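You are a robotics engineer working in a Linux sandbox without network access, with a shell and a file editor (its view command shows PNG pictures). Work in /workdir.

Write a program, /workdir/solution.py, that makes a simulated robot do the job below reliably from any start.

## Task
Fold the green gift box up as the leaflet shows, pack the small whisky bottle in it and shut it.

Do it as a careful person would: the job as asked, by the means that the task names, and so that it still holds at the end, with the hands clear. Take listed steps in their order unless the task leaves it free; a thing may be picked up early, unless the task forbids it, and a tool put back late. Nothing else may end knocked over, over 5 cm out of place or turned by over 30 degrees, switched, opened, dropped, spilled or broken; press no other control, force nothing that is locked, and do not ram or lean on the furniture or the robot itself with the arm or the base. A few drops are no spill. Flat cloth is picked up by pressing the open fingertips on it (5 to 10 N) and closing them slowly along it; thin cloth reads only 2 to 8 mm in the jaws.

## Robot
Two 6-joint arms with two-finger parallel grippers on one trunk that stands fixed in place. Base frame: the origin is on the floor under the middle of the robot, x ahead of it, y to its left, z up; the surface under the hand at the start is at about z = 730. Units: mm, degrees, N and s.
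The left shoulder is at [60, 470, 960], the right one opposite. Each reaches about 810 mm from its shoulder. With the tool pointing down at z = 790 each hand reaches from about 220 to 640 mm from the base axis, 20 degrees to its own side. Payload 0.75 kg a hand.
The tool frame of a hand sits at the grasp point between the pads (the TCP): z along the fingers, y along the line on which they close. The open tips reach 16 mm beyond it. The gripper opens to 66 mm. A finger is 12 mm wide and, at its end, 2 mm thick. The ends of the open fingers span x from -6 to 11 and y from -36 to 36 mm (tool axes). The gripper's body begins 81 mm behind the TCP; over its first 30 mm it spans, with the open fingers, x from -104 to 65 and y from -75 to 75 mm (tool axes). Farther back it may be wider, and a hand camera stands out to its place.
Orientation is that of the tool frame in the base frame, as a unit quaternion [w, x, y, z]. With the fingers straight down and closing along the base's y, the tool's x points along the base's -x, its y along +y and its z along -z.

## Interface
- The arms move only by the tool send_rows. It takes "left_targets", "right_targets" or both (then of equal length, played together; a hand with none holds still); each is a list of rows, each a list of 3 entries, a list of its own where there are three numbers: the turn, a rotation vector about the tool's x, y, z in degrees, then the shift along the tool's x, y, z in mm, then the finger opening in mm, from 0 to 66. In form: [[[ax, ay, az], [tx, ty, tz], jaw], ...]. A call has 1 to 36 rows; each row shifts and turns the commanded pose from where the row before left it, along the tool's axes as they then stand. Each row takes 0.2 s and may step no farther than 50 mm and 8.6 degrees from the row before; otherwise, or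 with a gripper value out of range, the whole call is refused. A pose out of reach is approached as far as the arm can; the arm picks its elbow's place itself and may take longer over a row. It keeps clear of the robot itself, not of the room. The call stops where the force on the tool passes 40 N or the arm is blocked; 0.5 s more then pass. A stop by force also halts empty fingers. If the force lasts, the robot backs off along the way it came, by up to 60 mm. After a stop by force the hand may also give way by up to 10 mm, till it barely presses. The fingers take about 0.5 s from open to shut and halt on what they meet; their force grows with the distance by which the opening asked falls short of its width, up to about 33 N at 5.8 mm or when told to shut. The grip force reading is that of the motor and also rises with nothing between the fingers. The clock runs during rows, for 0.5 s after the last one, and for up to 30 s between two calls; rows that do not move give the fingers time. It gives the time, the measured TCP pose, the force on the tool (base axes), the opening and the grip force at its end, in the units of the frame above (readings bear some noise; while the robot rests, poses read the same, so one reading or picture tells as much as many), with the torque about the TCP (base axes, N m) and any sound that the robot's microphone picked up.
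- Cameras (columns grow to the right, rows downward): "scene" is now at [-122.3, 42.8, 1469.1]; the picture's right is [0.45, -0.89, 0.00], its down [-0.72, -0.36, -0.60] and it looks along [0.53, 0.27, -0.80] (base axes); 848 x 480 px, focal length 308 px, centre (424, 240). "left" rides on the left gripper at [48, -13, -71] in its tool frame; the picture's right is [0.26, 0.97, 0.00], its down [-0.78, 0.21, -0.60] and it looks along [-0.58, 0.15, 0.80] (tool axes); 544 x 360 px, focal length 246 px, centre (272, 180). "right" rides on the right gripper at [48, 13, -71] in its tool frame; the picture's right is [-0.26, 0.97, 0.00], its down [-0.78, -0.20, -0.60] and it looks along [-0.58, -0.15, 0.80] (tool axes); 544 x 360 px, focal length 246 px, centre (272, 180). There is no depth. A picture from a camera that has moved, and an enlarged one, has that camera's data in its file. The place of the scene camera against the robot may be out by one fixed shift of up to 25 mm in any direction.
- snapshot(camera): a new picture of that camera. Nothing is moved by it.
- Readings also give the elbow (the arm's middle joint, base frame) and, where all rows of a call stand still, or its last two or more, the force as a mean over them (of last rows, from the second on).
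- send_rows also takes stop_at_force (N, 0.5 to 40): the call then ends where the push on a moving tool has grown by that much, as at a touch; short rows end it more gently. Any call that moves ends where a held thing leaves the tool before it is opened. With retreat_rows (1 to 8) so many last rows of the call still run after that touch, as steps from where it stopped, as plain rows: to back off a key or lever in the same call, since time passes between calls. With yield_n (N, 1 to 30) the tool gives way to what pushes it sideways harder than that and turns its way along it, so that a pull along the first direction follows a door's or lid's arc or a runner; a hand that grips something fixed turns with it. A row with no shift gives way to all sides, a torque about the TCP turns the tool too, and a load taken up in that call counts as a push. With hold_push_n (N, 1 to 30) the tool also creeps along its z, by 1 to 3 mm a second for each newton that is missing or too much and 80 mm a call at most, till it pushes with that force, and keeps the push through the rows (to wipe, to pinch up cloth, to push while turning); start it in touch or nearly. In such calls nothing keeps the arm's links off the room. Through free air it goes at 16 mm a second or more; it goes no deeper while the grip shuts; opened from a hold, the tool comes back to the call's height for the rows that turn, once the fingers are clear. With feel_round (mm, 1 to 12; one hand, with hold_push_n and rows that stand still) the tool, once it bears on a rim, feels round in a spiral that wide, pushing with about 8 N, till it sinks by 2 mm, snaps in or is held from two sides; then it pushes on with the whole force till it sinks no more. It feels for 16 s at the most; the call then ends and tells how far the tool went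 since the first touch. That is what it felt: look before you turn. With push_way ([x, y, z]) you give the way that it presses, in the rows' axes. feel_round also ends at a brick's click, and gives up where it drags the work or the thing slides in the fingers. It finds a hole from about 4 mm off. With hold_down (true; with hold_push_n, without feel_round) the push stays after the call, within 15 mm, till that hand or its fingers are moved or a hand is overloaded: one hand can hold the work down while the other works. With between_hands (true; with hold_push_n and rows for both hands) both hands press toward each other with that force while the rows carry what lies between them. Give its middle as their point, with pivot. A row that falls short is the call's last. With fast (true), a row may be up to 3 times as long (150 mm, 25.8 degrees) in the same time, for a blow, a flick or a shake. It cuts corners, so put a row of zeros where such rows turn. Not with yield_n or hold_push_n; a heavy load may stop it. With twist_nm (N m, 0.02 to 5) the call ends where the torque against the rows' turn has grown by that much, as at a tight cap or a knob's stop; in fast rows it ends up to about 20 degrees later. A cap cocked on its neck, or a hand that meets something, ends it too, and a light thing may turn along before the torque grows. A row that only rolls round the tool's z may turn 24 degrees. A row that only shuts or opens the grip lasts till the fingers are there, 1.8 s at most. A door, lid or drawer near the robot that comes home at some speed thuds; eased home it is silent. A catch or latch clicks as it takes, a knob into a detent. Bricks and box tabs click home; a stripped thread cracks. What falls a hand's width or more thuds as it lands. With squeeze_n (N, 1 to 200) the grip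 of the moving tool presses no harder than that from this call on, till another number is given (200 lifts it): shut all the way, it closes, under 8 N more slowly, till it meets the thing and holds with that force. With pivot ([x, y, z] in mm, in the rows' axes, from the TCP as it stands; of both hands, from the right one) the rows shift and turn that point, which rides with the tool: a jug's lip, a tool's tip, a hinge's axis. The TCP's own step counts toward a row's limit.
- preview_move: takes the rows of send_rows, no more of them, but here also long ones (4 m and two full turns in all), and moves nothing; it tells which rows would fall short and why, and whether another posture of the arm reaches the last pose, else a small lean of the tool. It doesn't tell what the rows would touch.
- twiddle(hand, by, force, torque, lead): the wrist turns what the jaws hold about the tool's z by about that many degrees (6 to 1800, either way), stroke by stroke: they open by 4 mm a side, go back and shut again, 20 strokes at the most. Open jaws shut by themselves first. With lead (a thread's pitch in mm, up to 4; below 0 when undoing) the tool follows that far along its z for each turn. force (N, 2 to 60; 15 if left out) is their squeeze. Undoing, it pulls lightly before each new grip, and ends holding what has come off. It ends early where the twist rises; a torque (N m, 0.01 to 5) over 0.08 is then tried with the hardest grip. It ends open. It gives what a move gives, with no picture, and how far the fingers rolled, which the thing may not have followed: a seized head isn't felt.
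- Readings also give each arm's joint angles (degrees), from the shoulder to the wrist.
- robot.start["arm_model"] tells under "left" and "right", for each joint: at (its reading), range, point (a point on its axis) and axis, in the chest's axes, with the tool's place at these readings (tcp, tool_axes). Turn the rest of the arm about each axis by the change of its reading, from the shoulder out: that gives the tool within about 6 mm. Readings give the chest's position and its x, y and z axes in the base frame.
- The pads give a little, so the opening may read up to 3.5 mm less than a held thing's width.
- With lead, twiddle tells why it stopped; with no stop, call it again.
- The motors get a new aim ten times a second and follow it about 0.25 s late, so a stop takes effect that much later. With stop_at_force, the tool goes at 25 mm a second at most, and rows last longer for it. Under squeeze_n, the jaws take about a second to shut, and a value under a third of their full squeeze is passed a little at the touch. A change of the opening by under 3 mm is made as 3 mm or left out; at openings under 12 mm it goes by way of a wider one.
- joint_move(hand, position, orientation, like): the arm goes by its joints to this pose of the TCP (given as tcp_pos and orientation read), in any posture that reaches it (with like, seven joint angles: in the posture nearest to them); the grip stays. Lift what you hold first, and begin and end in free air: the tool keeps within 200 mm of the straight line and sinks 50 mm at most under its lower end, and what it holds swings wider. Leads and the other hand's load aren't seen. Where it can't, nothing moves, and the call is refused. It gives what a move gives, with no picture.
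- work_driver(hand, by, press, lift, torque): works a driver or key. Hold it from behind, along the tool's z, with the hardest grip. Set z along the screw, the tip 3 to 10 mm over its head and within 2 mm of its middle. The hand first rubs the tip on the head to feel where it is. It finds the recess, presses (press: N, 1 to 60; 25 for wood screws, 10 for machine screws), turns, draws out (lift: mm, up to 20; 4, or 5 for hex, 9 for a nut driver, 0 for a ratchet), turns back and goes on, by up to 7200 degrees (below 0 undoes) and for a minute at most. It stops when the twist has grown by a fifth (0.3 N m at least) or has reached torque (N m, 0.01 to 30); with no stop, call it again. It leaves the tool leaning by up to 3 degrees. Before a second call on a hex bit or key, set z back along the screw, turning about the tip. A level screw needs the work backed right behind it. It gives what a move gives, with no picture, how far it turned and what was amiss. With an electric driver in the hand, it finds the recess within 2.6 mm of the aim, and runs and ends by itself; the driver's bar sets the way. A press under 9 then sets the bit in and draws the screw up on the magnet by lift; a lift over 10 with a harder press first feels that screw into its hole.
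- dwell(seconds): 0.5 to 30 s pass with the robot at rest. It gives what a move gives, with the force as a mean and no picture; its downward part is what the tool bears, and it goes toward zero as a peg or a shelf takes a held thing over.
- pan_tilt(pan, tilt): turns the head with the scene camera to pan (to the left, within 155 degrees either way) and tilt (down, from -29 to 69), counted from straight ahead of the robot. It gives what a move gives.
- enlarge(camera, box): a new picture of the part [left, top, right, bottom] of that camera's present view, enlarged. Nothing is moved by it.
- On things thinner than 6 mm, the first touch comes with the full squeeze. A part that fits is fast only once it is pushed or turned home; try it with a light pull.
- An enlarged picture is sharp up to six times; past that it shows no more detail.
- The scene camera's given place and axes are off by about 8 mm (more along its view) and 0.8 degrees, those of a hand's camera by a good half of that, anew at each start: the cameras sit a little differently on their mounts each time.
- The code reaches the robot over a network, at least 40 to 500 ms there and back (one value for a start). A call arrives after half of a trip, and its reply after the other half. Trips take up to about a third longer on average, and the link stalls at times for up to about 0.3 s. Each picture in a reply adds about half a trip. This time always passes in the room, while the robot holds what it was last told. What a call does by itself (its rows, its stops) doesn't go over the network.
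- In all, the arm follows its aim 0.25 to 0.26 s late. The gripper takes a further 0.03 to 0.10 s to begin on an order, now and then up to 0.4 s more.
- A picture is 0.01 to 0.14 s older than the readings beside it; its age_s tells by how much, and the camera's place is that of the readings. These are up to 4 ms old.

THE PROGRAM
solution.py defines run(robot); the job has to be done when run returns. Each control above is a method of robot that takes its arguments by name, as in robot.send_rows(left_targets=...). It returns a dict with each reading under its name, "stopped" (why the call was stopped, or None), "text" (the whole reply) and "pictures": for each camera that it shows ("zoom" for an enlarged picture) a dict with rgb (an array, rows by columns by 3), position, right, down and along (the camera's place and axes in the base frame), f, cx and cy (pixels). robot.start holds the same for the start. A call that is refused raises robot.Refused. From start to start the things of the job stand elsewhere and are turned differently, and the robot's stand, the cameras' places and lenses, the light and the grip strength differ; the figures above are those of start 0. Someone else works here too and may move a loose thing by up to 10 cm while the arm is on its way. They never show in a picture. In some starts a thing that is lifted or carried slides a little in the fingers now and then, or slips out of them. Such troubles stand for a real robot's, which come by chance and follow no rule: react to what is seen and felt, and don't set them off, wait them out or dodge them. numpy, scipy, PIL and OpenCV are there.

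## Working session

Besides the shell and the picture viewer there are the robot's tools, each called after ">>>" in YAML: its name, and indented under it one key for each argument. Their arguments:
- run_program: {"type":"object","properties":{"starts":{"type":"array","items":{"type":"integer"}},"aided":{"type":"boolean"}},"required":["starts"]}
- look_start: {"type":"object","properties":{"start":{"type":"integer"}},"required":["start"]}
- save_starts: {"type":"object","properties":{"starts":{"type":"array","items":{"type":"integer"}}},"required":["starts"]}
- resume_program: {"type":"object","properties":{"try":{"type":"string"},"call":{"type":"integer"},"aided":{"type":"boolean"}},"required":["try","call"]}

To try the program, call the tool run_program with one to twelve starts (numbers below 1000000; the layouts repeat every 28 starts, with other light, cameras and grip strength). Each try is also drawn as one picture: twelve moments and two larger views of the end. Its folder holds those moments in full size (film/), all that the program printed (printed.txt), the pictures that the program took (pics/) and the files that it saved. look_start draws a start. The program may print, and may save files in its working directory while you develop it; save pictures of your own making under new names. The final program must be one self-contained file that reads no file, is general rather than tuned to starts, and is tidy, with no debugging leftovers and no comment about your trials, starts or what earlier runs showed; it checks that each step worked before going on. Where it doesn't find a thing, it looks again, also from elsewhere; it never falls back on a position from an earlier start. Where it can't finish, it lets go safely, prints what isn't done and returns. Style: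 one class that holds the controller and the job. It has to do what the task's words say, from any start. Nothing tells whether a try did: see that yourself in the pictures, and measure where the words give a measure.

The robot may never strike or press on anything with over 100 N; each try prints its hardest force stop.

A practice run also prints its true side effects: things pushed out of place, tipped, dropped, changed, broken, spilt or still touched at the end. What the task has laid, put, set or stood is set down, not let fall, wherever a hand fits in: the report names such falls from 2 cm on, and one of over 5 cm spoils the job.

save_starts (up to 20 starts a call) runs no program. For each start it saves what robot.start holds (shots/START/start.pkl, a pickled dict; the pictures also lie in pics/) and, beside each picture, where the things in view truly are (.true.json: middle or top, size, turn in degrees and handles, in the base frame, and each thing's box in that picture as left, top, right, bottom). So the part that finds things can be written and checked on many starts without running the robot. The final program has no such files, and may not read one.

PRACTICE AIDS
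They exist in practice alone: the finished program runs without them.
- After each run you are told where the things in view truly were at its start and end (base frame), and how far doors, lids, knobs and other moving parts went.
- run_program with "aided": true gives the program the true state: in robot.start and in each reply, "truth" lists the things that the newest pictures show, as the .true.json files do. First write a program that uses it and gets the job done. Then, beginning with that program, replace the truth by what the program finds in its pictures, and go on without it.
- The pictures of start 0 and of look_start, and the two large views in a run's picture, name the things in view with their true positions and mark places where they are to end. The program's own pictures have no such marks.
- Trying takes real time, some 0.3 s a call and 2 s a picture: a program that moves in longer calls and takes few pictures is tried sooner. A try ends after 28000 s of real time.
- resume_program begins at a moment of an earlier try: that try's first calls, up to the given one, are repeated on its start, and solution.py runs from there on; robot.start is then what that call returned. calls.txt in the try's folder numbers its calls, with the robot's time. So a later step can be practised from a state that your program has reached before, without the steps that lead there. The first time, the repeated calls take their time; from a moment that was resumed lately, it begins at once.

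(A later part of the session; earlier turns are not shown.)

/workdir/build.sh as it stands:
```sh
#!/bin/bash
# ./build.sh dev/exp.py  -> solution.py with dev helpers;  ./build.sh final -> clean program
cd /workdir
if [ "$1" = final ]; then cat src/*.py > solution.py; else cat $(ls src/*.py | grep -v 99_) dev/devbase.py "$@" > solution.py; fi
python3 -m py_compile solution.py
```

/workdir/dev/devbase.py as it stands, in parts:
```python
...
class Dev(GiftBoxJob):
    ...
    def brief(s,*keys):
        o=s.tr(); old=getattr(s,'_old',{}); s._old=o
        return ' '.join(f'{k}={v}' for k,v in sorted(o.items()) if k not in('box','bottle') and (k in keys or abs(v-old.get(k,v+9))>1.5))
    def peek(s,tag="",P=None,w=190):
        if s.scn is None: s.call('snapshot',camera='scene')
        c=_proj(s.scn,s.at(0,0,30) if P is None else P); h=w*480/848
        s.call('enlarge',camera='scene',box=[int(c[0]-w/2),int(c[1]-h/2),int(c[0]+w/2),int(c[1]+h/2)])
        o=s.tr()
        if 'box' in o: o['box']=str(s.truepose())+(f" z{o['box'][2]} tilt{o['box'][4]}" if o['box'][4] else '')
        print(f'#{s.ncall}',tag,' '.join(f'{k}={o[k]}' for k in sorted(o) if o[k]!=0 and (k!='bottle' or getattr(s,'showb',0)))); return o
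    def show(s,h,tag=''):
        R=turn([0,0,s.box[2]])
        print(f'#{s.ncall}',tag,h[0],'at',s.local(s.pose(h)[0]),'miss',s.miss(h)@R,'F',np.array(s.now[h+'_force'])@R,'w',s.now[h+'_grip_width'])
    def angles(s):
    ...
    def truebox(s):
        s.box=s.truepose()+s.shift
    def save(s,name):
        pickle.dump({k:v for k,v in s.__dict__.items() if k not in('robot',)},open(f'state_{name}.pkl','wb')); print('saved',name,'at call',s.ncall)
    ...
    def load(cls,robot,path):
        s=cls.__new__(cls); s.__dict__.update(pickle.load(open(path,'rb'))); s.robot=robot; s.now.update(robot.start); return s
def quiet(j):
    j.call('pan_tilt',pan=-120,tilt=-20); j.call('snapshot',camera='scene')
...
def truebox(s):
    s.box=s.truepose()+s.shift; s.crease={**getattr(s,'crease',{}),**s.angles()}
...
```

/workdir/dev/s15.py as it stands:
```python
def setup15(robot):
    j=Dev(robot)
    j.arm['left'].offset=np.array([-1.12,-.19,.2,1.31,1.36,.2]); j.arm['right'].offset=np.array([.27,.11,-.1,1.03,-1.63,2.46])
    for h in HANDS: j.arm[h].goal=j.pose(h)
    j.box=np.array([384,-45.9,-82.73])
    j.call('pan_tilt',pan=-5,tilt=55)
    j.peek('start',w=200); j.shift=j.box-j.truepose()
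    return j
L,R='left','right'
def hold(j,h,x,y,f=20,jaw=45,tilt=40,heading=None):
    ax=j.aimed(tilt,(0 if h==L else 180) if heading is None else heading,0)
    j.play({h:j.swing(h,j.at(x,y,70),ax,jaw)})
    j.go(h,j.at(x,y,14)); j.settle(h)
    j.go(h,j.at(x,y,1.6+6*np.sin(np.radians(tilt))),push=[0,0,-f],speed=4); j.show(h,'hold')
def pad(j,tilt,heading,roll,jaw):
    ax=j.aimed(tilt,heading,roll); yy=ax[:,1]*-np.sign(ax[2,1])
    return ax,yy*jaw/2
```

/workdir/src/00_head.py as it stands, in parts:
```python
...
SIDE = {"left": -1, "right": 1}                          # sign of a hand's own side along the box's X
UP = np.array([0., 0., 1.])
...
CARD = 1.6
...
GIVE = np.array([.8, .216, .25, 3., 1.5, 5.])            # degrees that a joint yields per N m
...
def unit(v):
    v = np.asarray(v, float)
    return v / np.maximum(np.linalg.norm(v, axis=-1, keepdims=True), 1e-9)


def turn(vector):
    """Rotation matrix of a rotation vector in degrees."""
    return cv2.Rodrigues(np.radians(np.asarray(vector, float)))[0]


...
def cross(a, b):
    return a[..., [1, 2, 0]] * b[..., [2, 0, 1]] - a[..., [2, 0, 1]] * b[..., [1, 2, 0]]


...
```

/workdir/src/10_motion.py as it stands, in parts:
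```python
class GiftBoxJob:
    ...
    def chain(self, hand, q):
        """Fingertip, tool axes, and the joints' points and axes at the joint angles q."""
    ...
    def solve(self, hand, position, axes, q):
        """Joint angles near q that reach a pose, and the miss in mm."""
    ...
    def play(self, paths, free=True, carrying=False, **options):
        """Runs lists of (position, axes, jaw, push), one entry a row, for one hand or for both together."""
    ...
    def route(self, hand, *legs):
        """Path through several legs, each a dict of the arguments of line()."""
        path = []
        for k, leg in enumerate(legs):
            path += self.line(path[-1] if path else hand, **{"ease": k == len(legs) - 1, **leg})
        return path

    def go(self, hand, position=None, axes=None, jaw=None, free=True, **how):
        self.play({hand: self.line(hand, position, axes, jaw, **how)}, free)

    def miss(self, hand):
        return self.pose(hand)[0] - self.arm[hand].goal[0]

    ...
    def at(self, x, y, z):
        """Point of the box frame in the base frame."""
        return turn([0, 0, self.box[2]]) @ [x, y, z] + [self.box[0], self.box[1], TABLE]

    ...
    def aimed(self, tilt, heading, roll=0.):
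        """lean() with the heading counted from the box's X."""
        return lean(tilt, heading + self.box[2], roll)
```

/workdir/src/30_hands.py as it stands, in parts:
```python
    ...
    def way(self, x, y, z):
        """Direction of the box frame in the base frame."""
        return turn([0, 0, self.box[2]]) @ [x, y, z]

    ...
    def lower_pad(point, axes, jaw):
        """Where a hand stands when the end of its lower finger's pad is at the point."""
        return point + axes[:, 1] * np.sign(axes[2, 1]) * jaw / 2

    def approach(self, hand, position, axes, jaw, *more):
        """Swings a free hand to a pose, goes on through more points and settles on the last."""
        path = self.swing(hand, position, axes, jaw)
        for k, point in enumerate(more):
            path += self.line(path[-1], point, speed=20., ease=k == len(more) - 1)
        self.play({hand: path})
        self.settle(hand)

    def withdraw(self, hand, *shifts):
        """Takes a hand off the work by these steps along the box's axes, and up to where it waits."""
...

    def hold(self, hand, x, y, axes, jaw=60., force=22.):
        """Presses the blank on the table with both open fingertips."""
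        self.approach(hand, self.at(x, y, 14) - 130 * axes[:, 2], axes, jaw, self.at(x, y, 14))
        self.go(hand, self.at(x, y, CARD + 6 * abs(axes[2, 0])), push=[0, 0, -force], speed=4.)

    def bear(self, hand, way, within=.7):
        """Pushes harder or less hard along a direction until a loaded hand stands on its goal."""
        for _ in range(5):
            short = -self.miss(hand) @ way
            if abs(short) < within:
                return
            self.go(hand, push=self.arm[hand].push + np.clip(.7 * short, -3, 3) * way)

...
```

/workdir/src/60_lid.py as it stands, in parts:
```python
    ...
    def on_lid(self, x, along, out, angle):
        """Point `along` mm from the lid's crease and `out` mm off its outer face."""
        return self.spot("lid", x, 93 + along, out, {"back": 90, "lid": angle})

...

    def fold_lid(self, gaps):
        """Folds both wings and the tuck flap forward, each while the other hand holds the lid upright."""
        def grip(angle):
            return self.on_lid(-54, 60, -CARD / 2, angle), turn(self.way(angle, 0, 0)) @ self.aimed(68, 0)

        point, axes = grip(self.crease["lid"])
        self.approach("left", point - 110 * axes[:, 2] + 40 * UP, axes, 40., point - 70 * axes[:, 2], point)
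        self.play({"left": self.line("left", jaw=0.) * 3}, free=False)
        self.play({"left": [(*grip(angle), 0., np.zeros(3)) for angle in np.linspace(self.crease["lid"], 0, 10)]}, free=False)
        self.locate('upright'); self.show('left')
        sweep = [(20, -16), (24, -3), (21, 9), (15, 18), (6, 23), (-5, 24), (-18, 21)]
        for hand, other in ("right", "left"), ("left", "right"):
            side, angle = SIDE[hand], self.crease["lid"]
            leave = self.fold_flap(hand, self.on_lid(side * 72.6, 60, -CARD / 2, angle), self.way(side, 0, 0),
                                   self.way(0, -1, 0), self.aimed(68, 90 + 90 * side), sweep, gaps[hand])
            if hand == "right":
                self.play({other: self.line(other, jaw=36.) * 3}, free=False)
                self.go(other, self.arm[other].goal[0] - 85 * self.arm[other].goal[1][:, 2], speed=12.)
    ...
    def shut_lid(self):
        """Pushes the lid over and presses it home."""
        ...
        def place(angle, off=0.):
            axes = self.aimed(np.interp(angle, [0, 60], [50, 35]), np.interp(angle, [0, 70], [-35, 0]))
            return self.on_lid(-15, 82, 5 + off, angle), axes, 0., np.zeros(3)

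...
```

View /tmp/m.png

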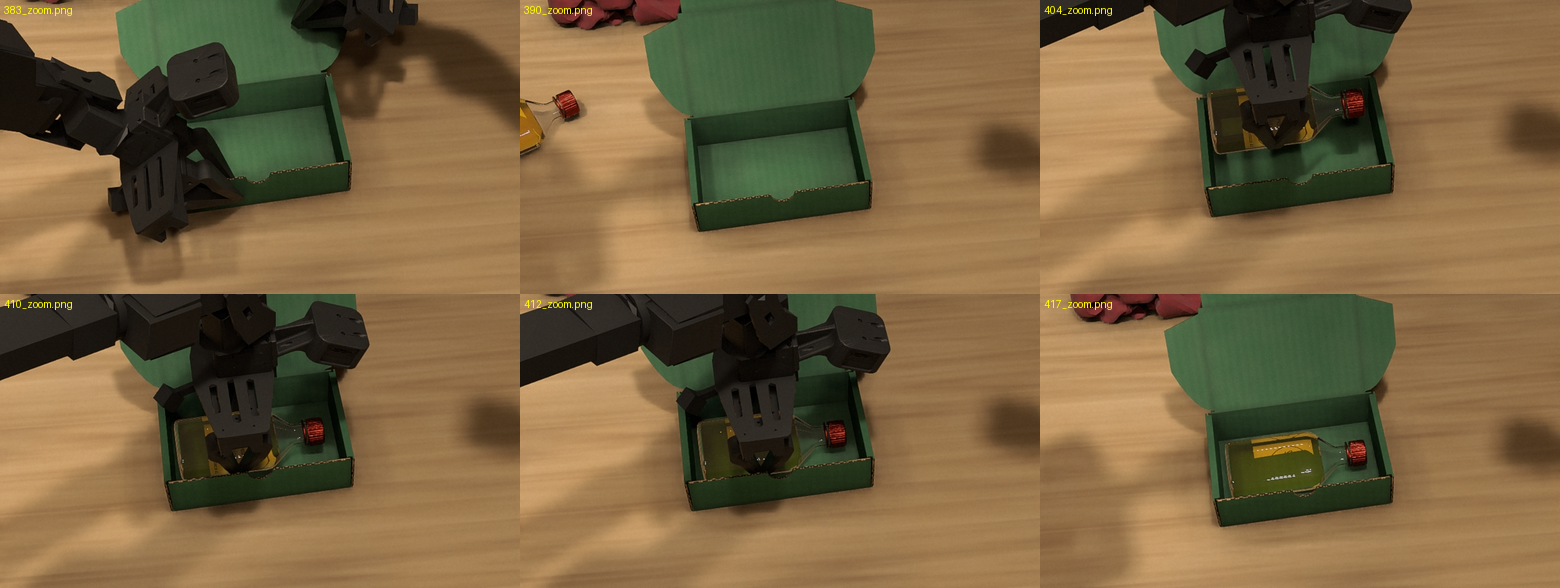

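```bash
cd /workdir && sed -i "s/        self.locate('upright'); self.show('left')/        self.crease['lid'] = 0.; self.locate('upright'); self.show('left')/" src/60_lid.py && cat >> dev/devbase.py <<'EOF'
def locate(s,tag='',w=220):
    s.peek(tag,s.at(0,30,getattr(s,'lookz',20)),w); s.truebox()
Dev.locate=locate
EOF
cat > dev/e25.py <<'EOF'
def run(robot):
    j=Dev.load(robot,'/workdir/runs/037_start15/state_packed.pkl'); at=j.at; j.showb=0; j.lookz=80
    j.crease['lid']=-31
    j.fold_lid(dict(left=6,right=8,tuck=0)); j.crease['lid']=-8; j.locate('folded'); j.save('folded')
    j.shut_lid(); j.locate('shut')
    quiet(j)
EOF
./build.sh dev/s15.py dev/e25.py && python3 dev/dry.py runs/037_start15/state_packed.pkl
```

```text
Traceback (most recent call last):
  File "/workdir/dev/dry.py", line 62, in <module>
    m=Mock(); G['run'](m); print('dry ok: calls',m.n,'time',round(m.t))
              ~~~~~~~~^^^
  File "solution.py", line 720, in run
    j.shut_lid(); j.locate('shut')
    ~~~~~~~~~~^^
  File "solution.py", line 622, in shut_lid
    self.approach(hand, start + self.way(-80, 30, 90), axes, 0., start + self.way(-20, 10, 20), start)
    ~~~~~~~~~~~~~^^^^^^^^^^^^^^^^^^^^^^^^^^^^^^^^^^^^^^^^^^^^^^^^^^^^^^^^^^^^^^^^^^^^^^^^^^^^^^^^^^^^^
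  File "solution.py", line 333, in approach
    self.play({hand: path})
    ~~~~~~~~~^^^^^^^^^^^^^^
  File "solution.py", line 221, in play
    rows[hand] += self.row(hand, *path[k])
                  ~~~~~~~~^^^^^^^^^^^^^^^^
  File "/workdir/dev/dry.py", line 60, in row
    G['JOB']=s; a=s.arm[h]; a.bias=a.bias*0; a.band=a.band*0; return _row(s,h,position,axes,jaw,push*0+1e-9*push)
                                                                     ~~~~^^^^^^^^^^^^^^^^^^^^^^^^^^^^^^^^^^^^^^^^
  File "solution.py", line 195, in row
    raise Failed(f"the {hand} hand cannot reach {np.round(position)}")
sol.Failed: the left hand cannot reach [514.  48. 871.]
```

```bash
cd /workdir && python3 - <<'EOF'
s=open('src/60_lid.py').read()
s=s.replace("""            axes = self.aimed(np.interp(angle, [0, 60], [50, 35]), np.interp(angle, [0, 70], [-35, 0]))
            return self.on_lid(-15, 82, 5 + off, angle), axes, 0., np.zeros(3)""","""            tilt, heading, along, out = (np.interp(angle, [0, 60], values) for values in ((58, 40), (-8, 0), (70, 84), (8, 4)))
            return self.on_lid(-45, along, out + off, angle), self.aimed(tilt, heading), 0., np.zeros(3)""")
s=s.replace("start + self.way(-80, 30, 90), axes, 0., start + self.way(-20, 10, 20), start)","start + self.way(-90, 0, 50), axes, 0., start)")
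open('src/60_lid.py','w').write(s)
EOF
./build.sh dev/s15.py dev/e25.py && python3 dev/dry.py runs/037_start15/state_packed.pkl
```

```text
dry ok: calls 51 time 88
```

>>> resume_program:
  try: "037_start15"
  call: 356
  aided: true

```text
start 15: the program ran to its end; ended at 787 s after 76 calls; force stops 0; side effects: none; picture: runs/038_start15/film.png
truly, at the start (base frame, mm): green gift box middle [382.0, -50.0, 731.0], turned -83.0 degrees; small whisky bottle middle [469.0, 257.0, 796.0], turned 32.0 degrees; green gift box inside top [386.0, -50.0, 732.0], turned -83.0 degrees; green gift box front wall middle [311.0, -58.0, 731.0], turned to 0.0 degrees (shut 90.0, open 0.0); green gift box right front ear middle [324.0, -158.0, 731.0], turned to -0.0 degrees (shut 90.0, open 0.0); green gift box right outer wall middle [394.0, -152.0, 731.0], turned to -0.0 degrees (shut 90.0, open 0.0); green gift box right wall top middle [397.0, -175.0, 731.0], turned to 0.0 degrees (shut 90.0, open 0.0); green gift box left inner wall middle [366.0, 97.0, 731.0], turned to 0.0 degrees (shut 90.0, open 0.0); green gift box right inner wall middle [399.0, -197.0, 731.0], turned to 0.0 degrees (shut 90.0, open 0.0); green gift box back wall middle [454.0, -42.0, 731.0], turned to -0.0 degrees (shut 90.0, open 0.0); green gift box left wall top middle [368.0, 74.0, 731.0], turned to 0.0 degrees (shut 90.0, open 0.0); green gift box left front ear middle [301.0, 41.0, 731.0], turned to -0.0 degrees (shut 90.0, open 0.0); green gift box right back ear middle [464.0, -142.0, 731.0], turned to 0.0 degrees (shut 90.0, open 0.0); green gift box left outer wall middle [371.0, 51.0, 731.0], turned to -0.0 degrees (shut 90.0, open 0.0); end post middle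 [496.0, 405.0, 753.0], turned 90.0 degrees; green gift box left back ear middle [441.0, 57.0, 731.0], turned to 0.0 degrees (shut 90.0, open 0.0)
truly, at the end (base frame, mm): green gift box middle [367.0, 32.0, 731.0], turned -91.0 degrees; small whisky bottle middle [368.0, 35.0, 746.0], turned -4.0 degrees; green gift box inside top [371.0, 32.0, 732.0], turned -91.0 degrees; green gift box left lid wing middle [378.0, 119.0, 805.0], turned to -7.2 degrees (shut 90.0, open 0.0); green gift box left wall top middle [369.0, 111.0, 773.0], turned to 96.2 degrees (shut 90.0, open 0.0); green gift box left outer wall middle [369.0, 113.0, 752.0], turned to 89.4 degrees (shut 90.0, open 0.0); green gift box left inner wall middle [369.0, 108.0, 752.0], turned to 82.7 degrees (shut 90.0, open 0.0); green gift box right lid wing middle [373.0, -56.0, 804.0], turned to -2.3 degrees (shut 90.0, open 0.0); green gift box tuck flap middle [322.0, 33.0, 842.0], turned to -0.8 degrees (shut 90.0, open 0.0); green gift box lid middle [377.0, 32.0, 802.0], turned to 52.6 degrees (shut 90.0, open 0.0); green gift box right wall top middle [366.0, -47.0, 773.0], turned to 95.8 degrees (shut 90.0, open 0.0); end post middle [496.0, 405.0, 753.0], turned 90.0 degrees; green gift box right outer wall middle [366.0, -49.0, 752.0], turned to 89.4 degrees (shut 90.0, open 0.0); green gift box right inner wall middle [366.0, -44.0, 752.0], turned to 83.2 degrees (shut 90.0, open 0.0); folded red t-shirt middle [452.0, -464.0, 759.0], turned -89.0 degrees; green gift box front wall middle [316.0, 33.0, 752.0], turned to 89.5 degrees (shut 90.0, open 0.0)
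truly, parts that move: green gift box front wall turns from 90 (shut) to 0 (open) degrees: 0 at the start, 0 to 90.2 on the way, 89.5 at the end; green gift box right front ear turns from 90 (shut) to 0 (open) degrees: -0 at the start, -0 to 89.4 on the way, 89.4 at the end; green gift box right outer wall turns from 90 (shut) to 0 (open) degrees: -0 at the start, -0 to 89.4 on the way, 89.4 at the end; green gift box right wall top turns from 90 (shut) to 0 (open) degrees: 0 at the start, 0 to 95.8 on the way, 95.8 at the end; green gift box left inner wall turns from 90 (shut) to 0 (open) degrees: 0 at the start, 0 to 90 on the way, 82.7 at the end; green gift box right inner wall turns from 90 (shut) to 0 (open) degrees: 0 at the start, 0 to 89.9 on the way, 83.2 at the end; green gift box back wall turns from 90 (shut) to 0 (open) degrees: -0 at the start, -0 to 91.9 on the way, 91.4 at the end; green gift box left wall top turns from 90 (shut) to 0 (open) degrees: 0 at the start, 0 to 96.2 on the way, 96.2 at the end
```

```bash
cd /workdir && ./lf 40; ./mz 12 4 440
```

```text
#363 upright box=[425.1 0.7 -85.2] lid=-1.0 wR=2.6
#363 l at [-53.6 50.6 102.8] miss [-0.3 0.3 0. ] F [ 4.4 6.5 -5. ] w 0.6
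#373 tuck=0.0 wR=28 r at [ 72.4 61.6 103.5] miss [17.8 15.5 0.7] F [7.5 5.1 0.8] w 31.4
#374 r at [ 68.1 58.1 102.3] miss [13.5 9.2 -0.5] F [ 9.4 -5.2 3.6] w 7.0
#377 wing box=[ 395.7 39.3 -107.7] lid=-12 wL=1.2 wR=14
#384 lid=-6.9 wL=1.8 wR=14 l at [-54.5 57. 101.3] miss [ 0.1 -0.4 -0.2] F [-1.5 -6.5 2.2] w 31.7
#385 lid=-12 l at [-55.1 60.9 99.3] miss [-0.5 -0.4 -2.1] F [-0.8 -8. 2.3] w 5.8
#389 wing box=[375. 29.5 -95.1] lid=-12 wL=1.4 wR=14
#399 lid=13 r at [ 4.1 65. 119.3] miss [-0.9 1.3 -0.7] F [-5.7 6. -1.3] w 32.0
#400 lid=2.1 r at [ 4.9 70.3 120.6] miss [-0.1 -1.7 0.6] F [ 7.4 -5.8 0.3] w 0.0
#401 tuck box=[374.9 29.6 -95.1] lid=2.1 tuck=0.8 wL=1.4 wR=14
#408 folded box=[375. 29.7 -95. ] lid=2.2 tuck=0.8 wL=1.4 wR=14
saved folded at call 408
#412 lid=7.4 l at [-46.6 53.3 115.2] miss [-1.6 1.7 0.4] F [ 1.7 6.4 -3.5] w 0.0
#413 lid=16 l at [-45.7 37.3 117.6] miss [-0.7 2.3 1.9] F [ 3. 5.9 -4. ] w 0.0
#414 lid=25 l at [-46.3 21.4 114.7] miss [-1.3 3.3 1.9] F [ 3.5 6.6 -3.5] w 0.0
#415 lid=30 l at [-46.9 6. 109.2] miss [-1.9 4.2 3.2] F [ 2.6 6.4 -3.6] w 0.0
#416 lid=42 l at [-46.4 -8.5 100.2] miss [-1.4 4.5 4.9] F [2.3 5.9 0.2] w 0.0
#417 shut B=92 box=[368. 31.1 -91.5] lid=42 tuck=0.8 wL=1.4 wR=14
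#418 lid=56 tR=92 wL=-0.4 wR=4.9 l at [-45.4 -18.7 86.3] miss [-0.4 5.3 5.2] F [0.8 2.5 2.6] w 0.0
#419 shut B=92 box=[368. 31.1 -91.5] lid=56 tR=92 tuck=0.8 wL=-0.9 wR=4.1
#420 lid=72 tR=94 wL=-12 wR=-7.4 l at [-45.4 -25.6 68.6] miss [-0.4 4.6 3.9] F [-0.3 2. 4.1] w 0.0
#421 shut B=92 box=[368. 31.2 -91.3] iR=85 lid=72 tR=94 tuck=0.8 wL=-12 wR=-7.9
#422 iL=83 lid=87 tL=96 wL=-17 wR=-19 l at [-45. -28.6 51.3] miss [0. 4.4 4. ] F [-0.8 0.6 5.5] w 0.0
#423 shut B=92 box=[368. 31.3 -91.3] iL=83 iR=84 lid=87 tL=96 tR=95 tuck=0.8 wL=-17 wR=-19
#424 l at [-46. -29.4 49.5] miss [-1. 3.6 2.2] F [1.1 1.1 5.4] w 0.0
#425 l at [-46. -29.5 49.2] miss [-1. 3.5 1.9] F [2.7 2.3 9.9] w 0.0
#426 l at [-46.1 -29.7 49.1] miss [-1.1 3.3 1.8] F [ 4. 1.8 15.1] w 0.0
#430 shut box=[367.5 31.8 -91.1] iL=83 iR=83 lid=53 tL=96 tR=96 tuck=-0.8 wL=-7.2 wR=-2.3
```

View /tmp/m.png

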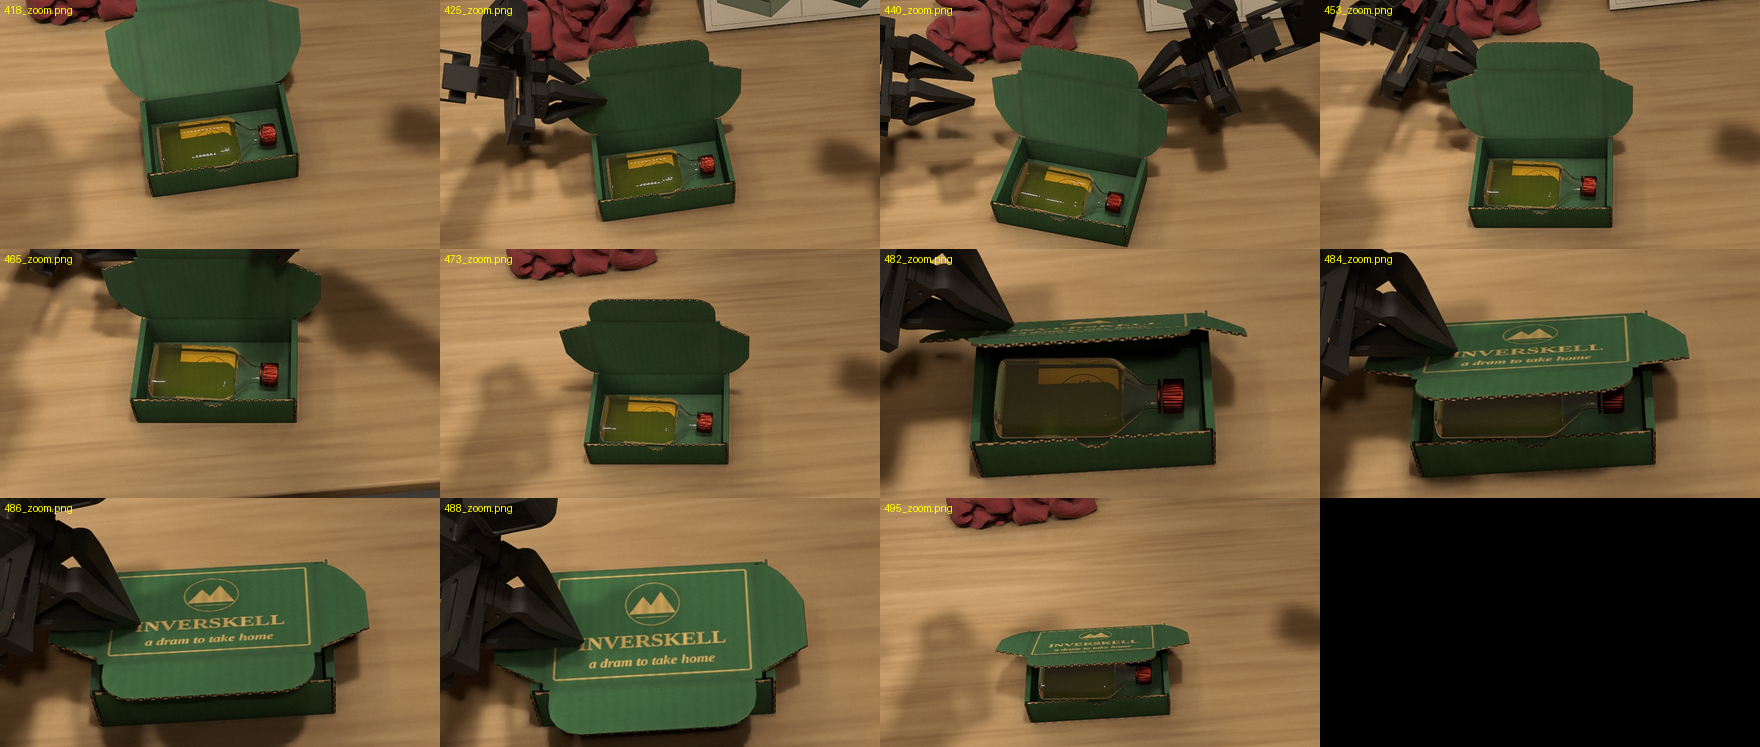

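```bash
cd /workdir
python3 - <<'EOF'
s=open('src/30_hands.py').read()
a=s.index("    def hold("); b=s.index("    def bear(")
s=s[:a]+'''    def hold(self, hand, x, y, axes, jaw=60., force=16., height=CARD):
        """Presses the box on the table with both fingertips."""
        over = self.at(x, y, height + 13)
        self.approach(hand, over - 90 * axes[:, 2] + 40 * UP, axes, jaw, over)
        self.go(hand, self.at(x, y, height + 6 * abs(axes[2, 0])), push=[0, 0, -force], speed=4.)

    def effort(self, hand):
        """Force that a hand exerts, going by how far its soft joints have given way."""
        arm = self.arm[hand]
        tip, _, points, spins = self.chain(hand, arm.q + arm.offset)
        levers = cross(spins, tip - points)
        return arm.push - np.linalg.solve(levers.T * np.radians(GIVE) @ levers / 1000, self.miss(hand))

'''+s[b:]
open('src/30_hands.py','w').write(s)
s=open('dev/devbase.py').read()
s=s.replace("'F',np.array(s.now[h+'_force'])@R,'w'","'E',s.effort(h)@R,'w'")
open('dev/devbase.py','w').write(s)
s=open('src/60_lid.py').read()
a=s.index("    def fold_lid")
s=s[:a]+'''    def fold_wing(self, hand, holder, gap):
        """Buckles a wing forward by its edge, since the lid gives way to a push on its face, and pinches it to the lid."""
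        side, rest = SIDE[hand], self.crease["lid"]

        def place(angle, lid, off=0., slack=9., force=0.):
            slant = np.interp(angle, [55, 110], [32, 0])
            wing, back, across = (np.array([np.cos(a), np.sin(a)])
                                  for a in np.radians([angle, max(angle, slant + 18), slant - 90]))
            tip = 33 * wing - 11 * back + back[::-1] * [1, -1] * (np.interp(angle, [50, 100], [2.6, 2]) + off)
            jaw = max(slack - tip @ across, 4.)
            out, ahead = tip + across * jaw / 2
            axes = turn(self.way(lid, 0, 0)) @ self.aimed(68, 90 + side * (90 - slant))
            return self.on_lid(side * (72.6 + out), 62, -CARD / 2 - ahead, lid), axes, jaw, self.way(-side * force, 0, 0)

        lid = max(rest + 18, -8)
        self.hold(holder, -side * 12, -10, self.aimed(45, 90 - side * 62), jaw=14., force=13., height=30.6); self.locate('held')
        start, axes, jaw = place(0, rest, 12)[:3]
        self.approach(hand, start + self.way(side * 70, -10, 50), axes, jaw, start + self.way(side * 25, 0, 0), start)
        path = [place(0, rest, off) for off in (8, 4)]
        path += [place(10 * f, rest + f * (lid - rest), force=2 * f) for f in np.linspace(0, 1, 7)]
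        path += [place(angle, lid, 0, np.interp(angle, [90, 110], [9, 3]), np.interp(angle, [20, 110], [2.5, 4.5]))
                 for angle in range(16, 125, 8)]
        for k in range(0, len(path), 3):
            self.play({hand: path[k:k + 3]}, free=False); self.show(hand,self.brief())
        self.peek('swept', self.at(40*side,40,90),130)
        axes = path[-1][1]
        shut = self.on_lid(side * 54, 62, CARD - gap / 2, lid)
        self.play({hand: [(shut, axes, jaw, self.way(-side * 3, 0, 0)) for jaw in (18., 14., gap, gap, gap)]}); self.show(hand,self.brief())
        self.play({hand: [place(angle, lid, 1) for angle in (135, 120, 120)]}, free=False)
        self.withdraw(hand, (side * 45, 0, 12), (side * 40, 0, 30))
        self.withdraw(holder, (-side * 15, -8, 30), (-side * 30, -15, 30))

    def on_tuck(self, lid, tuck, tilt, jaw, off=0., force=0.):
        """Path entry with the right hand's lower finger on the tuck flap: on its edge, or once it is flat enough, its face."""
        flap, back, ahead = (np.array([0, -np.sin(a), np.cos(a)]) for a in np.radians([lid + tuck, max(lid + tuck, tilt + 19), lid]))
        edge = self.on_lid(-20, 99.3, -CARD / 2, lid) + self.way(*36.4 * flap)
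        tip = edge + self.way(*-11 * back + cross(back, np.array([1., 0, 0])) * (2.4 + off))
        axes = self.aimed(tilt, 90, -90)
        return self.lower_pad(tip, axes, jaw), axes, jaw, force * unit(self.at(-20, 51, 43) - tip)

    def fold_tuck(self, peak):
        """Buckles the tuck flap forward by pressing on its edge, and brings the lid half way down."""
        hand, rest = "right", self.crease["lid"]
        lid = max(rest + 20, 8)
        start, axes = self.on_tuck(rest, 0, 60, 10., 10)[:2]
        self.approach(hand, start + self.way(0, -50, 40), axes, 10., start)
        path = [self.on_tuck(rest, 0, 60, 10., off) for off in (6, 3)]
        path += [self.on_tuck(rest + f * (lid - rest), 10 * f, 60, 10., force=1 + 3 * f) for f in np.linspace(0, 1, 10)]
        path += [self.on_tuck(lid, tuck, 60, 10., force=4) for tuck in np.linspace(18, peak, 12)]
        path += [self.on_tuck(lid + f * (50 - lid), peak - 38 * min(3 * f, 1), 60 - 10 * f, 10., force=max(4 - 12 * f, 1))
                 for f in np.linspace(.1, 1, 12)]
        for k in range(0, len(path), 4):
            self.play({hand: path[k:k + 4]}, free=False); self.show(hand,self.brief())
            if k in (8,20): self.peek('tuck', self.at(0,30,120),130)
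        self.play({hand: [self.on_tuck(lid, peak - 45, 50, 10., 2) for lid in range(45, 5, -8)]}, free=False)
        self.withdraw(hand, (0, -30, 20))

    def shut_lid(self):
        """Guides the tuck flap in behind the front wall, with the left hand as a stop behind the box, and presses the lid home."""
        hand, lid, tuck = "right", self.crease["lid"], self.crease["tuck"]
        self.hold("left", -24, 60, self.aimed(48, -22), jaw=0., force=10., height=0.); self.locate('stop')
        start, axes = self.on_tuck(lid, tuck, 45, 30., 12)[:2]
        self.approach(hand, start + self.way(0, -30, 50), axes, 30., start)
        path = [self.on_tuck(*entry[:2], 45, 30., force=entry[2]) for leg in (
            np.linspace((lid, tuck, 0), (56, tuck + 14, 1), 8), np.linspace((57, tuck + 20, 2), (62, 108, 5), 8),
            np.linspace((64, 108, 5), (76, 106, 5), 5)) for entry in leg]
        for k in range(0, len(path), 3):
            self.play({hand: path[k:k + 3]}, free=False); self.show(hand,self.brief())
            if k>10: self.peek('guide',self.at(0,0,50),130)
        upper = -15 * axes[:, 1] * np.sign(axes[2, 1])
        self.play({hand: self.route(hand, dict(position=self.at(-20, -39, 60) + upper, speed=4.),
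                                    dict(position=self.at(-20, -39, 43) + upper, push=-6 * UP, speed=3.))}); self.show(hand,self.brief())
        self.peek('pressed',self.at(0,0,50),130)
        self.withdraw(hand, (0, -15, 30), (0, -20, 40))
        self.withdraw("left", (-10, 15, 20), (-30, 10, 50))
'''
open('src/60_lid.py','w').write(s)
EOF
cat > dev/e25.py <<'EOF'
def run(robot):
    j=Dev.load(robot,'/workdir/runs/037_start15/state_packed.pkl'); at=j.at; j.showb=0; j.lookz=80
    j.crease['lid']=-31
    j.fold_wing(R,L,6); j.crease['lid']=-15; j.locate('wingR'); j.save('wingR')
    j.fold_wing(L,R,7); j.crease['lid']=-8; j.locate('wingL'); j.save('wings')
    if len(__import__('sys').argv)>1 and 'dry' in __import__('sys').argv[0]:
        j.crease.update({'left wing':90,'right wing':90})
        j.fold_tuck(100); j.crease.update(lid=24,tuck=53); j.shut_lid()
    quiet(j)
EOF
./build.sh dev/s15.py dev/e25.py && python3 dev/dry.py runs/037_start15/state_packed.pkl
```

```text
call 1 {'sing left': 4}
call 2 {'sing left': 6}
call 4 {'sing left': 6}
call 5 {'sing left': 6}
call 6 {'sing left': 6}
call 7 {'sing left': 6}
call 8 {'sing left': 6}
call 9 {'sing left': 6}
call 10 {'sing left': 6}
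call 11 {'sing left': 6}
call 12 {'sing left': 6}
call 14 {'sing left': 6}
call 15 {'sing left': 6}
call 16 {'sing left': 6}
call 17 {'sing left': 6}
call 18 {'sing left': 5}
call 56 {'lid left': 4}
call 57 {'lid left': 3}
call 59 {'lid left': 4}
call 60 {'lid left': 4}
call 61 {'lid left': 4}
call 62 {'lid left': 4}
call 63 {'lid left': 4}
call 64 {'lid left': 4}
call 66 {'lid left': 4}
call 68 {'lid left': 4}
call 70 {'lid left': 4}
call 72 {'lid left': 4}
call 73 {'lid left': 4}
call 74 {'lid left': 8}
dry ok: calls 77 time 126
```

```bash
cd /workdir && ls && wc -l src/*.py dev/*.py
```

```text
__pycache__
build.sh
dev
lf
ll
mz
pics
runs
shots
showtruth.py
solution.py
src
start0
  106 src/00_head.py
  204 src/10_motion.py
  114 src/30_hands.py
   59 src/40_walls.py
   66 src/50_sides.py
  114 src/60_lid.py
   42 dev/blank.py
   69 dev/devbase.py
   62 dev/dry.py
   24 dev/e1.py
   23 dev/e10.py
   20 dev/e11.py
   14 dev/e12.py
   10 dev/e13.py
   11 dev/e14.py
   18 dev/e15.py
    7 dev/e16.py
   21 dev/e17.py
   18 dev/e18.py
    6 dev/e19.py
   29 dev/e2.py
   11 dev/e20.py
    6 dev/e21.py
    4 dev/e22.py
    5 dev/e23.py
    7 dev/e24.py
    9 dev/e25.py
   22 dev/e3.py
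   19 dev/e4.py
   18 dev/e5.py
   19 dev/e6.py
   23 dev/e7.py
   14 dev/e8.py
   16 dev/e9.py
   24 dev/hand.py
   25 dev/kin.py
   69 dev/lib0.py
   13 dev/mont.py
    7 dev/off.py
   17 dev/s15.py
   16 dev/t1.py
   13 dev/t2.py
   36 dev/t3.py
   20 dev/t4.py
   17 dev/t5.py
   12 dev/t6.py
   20 dev/t7.py
 1499 total
```

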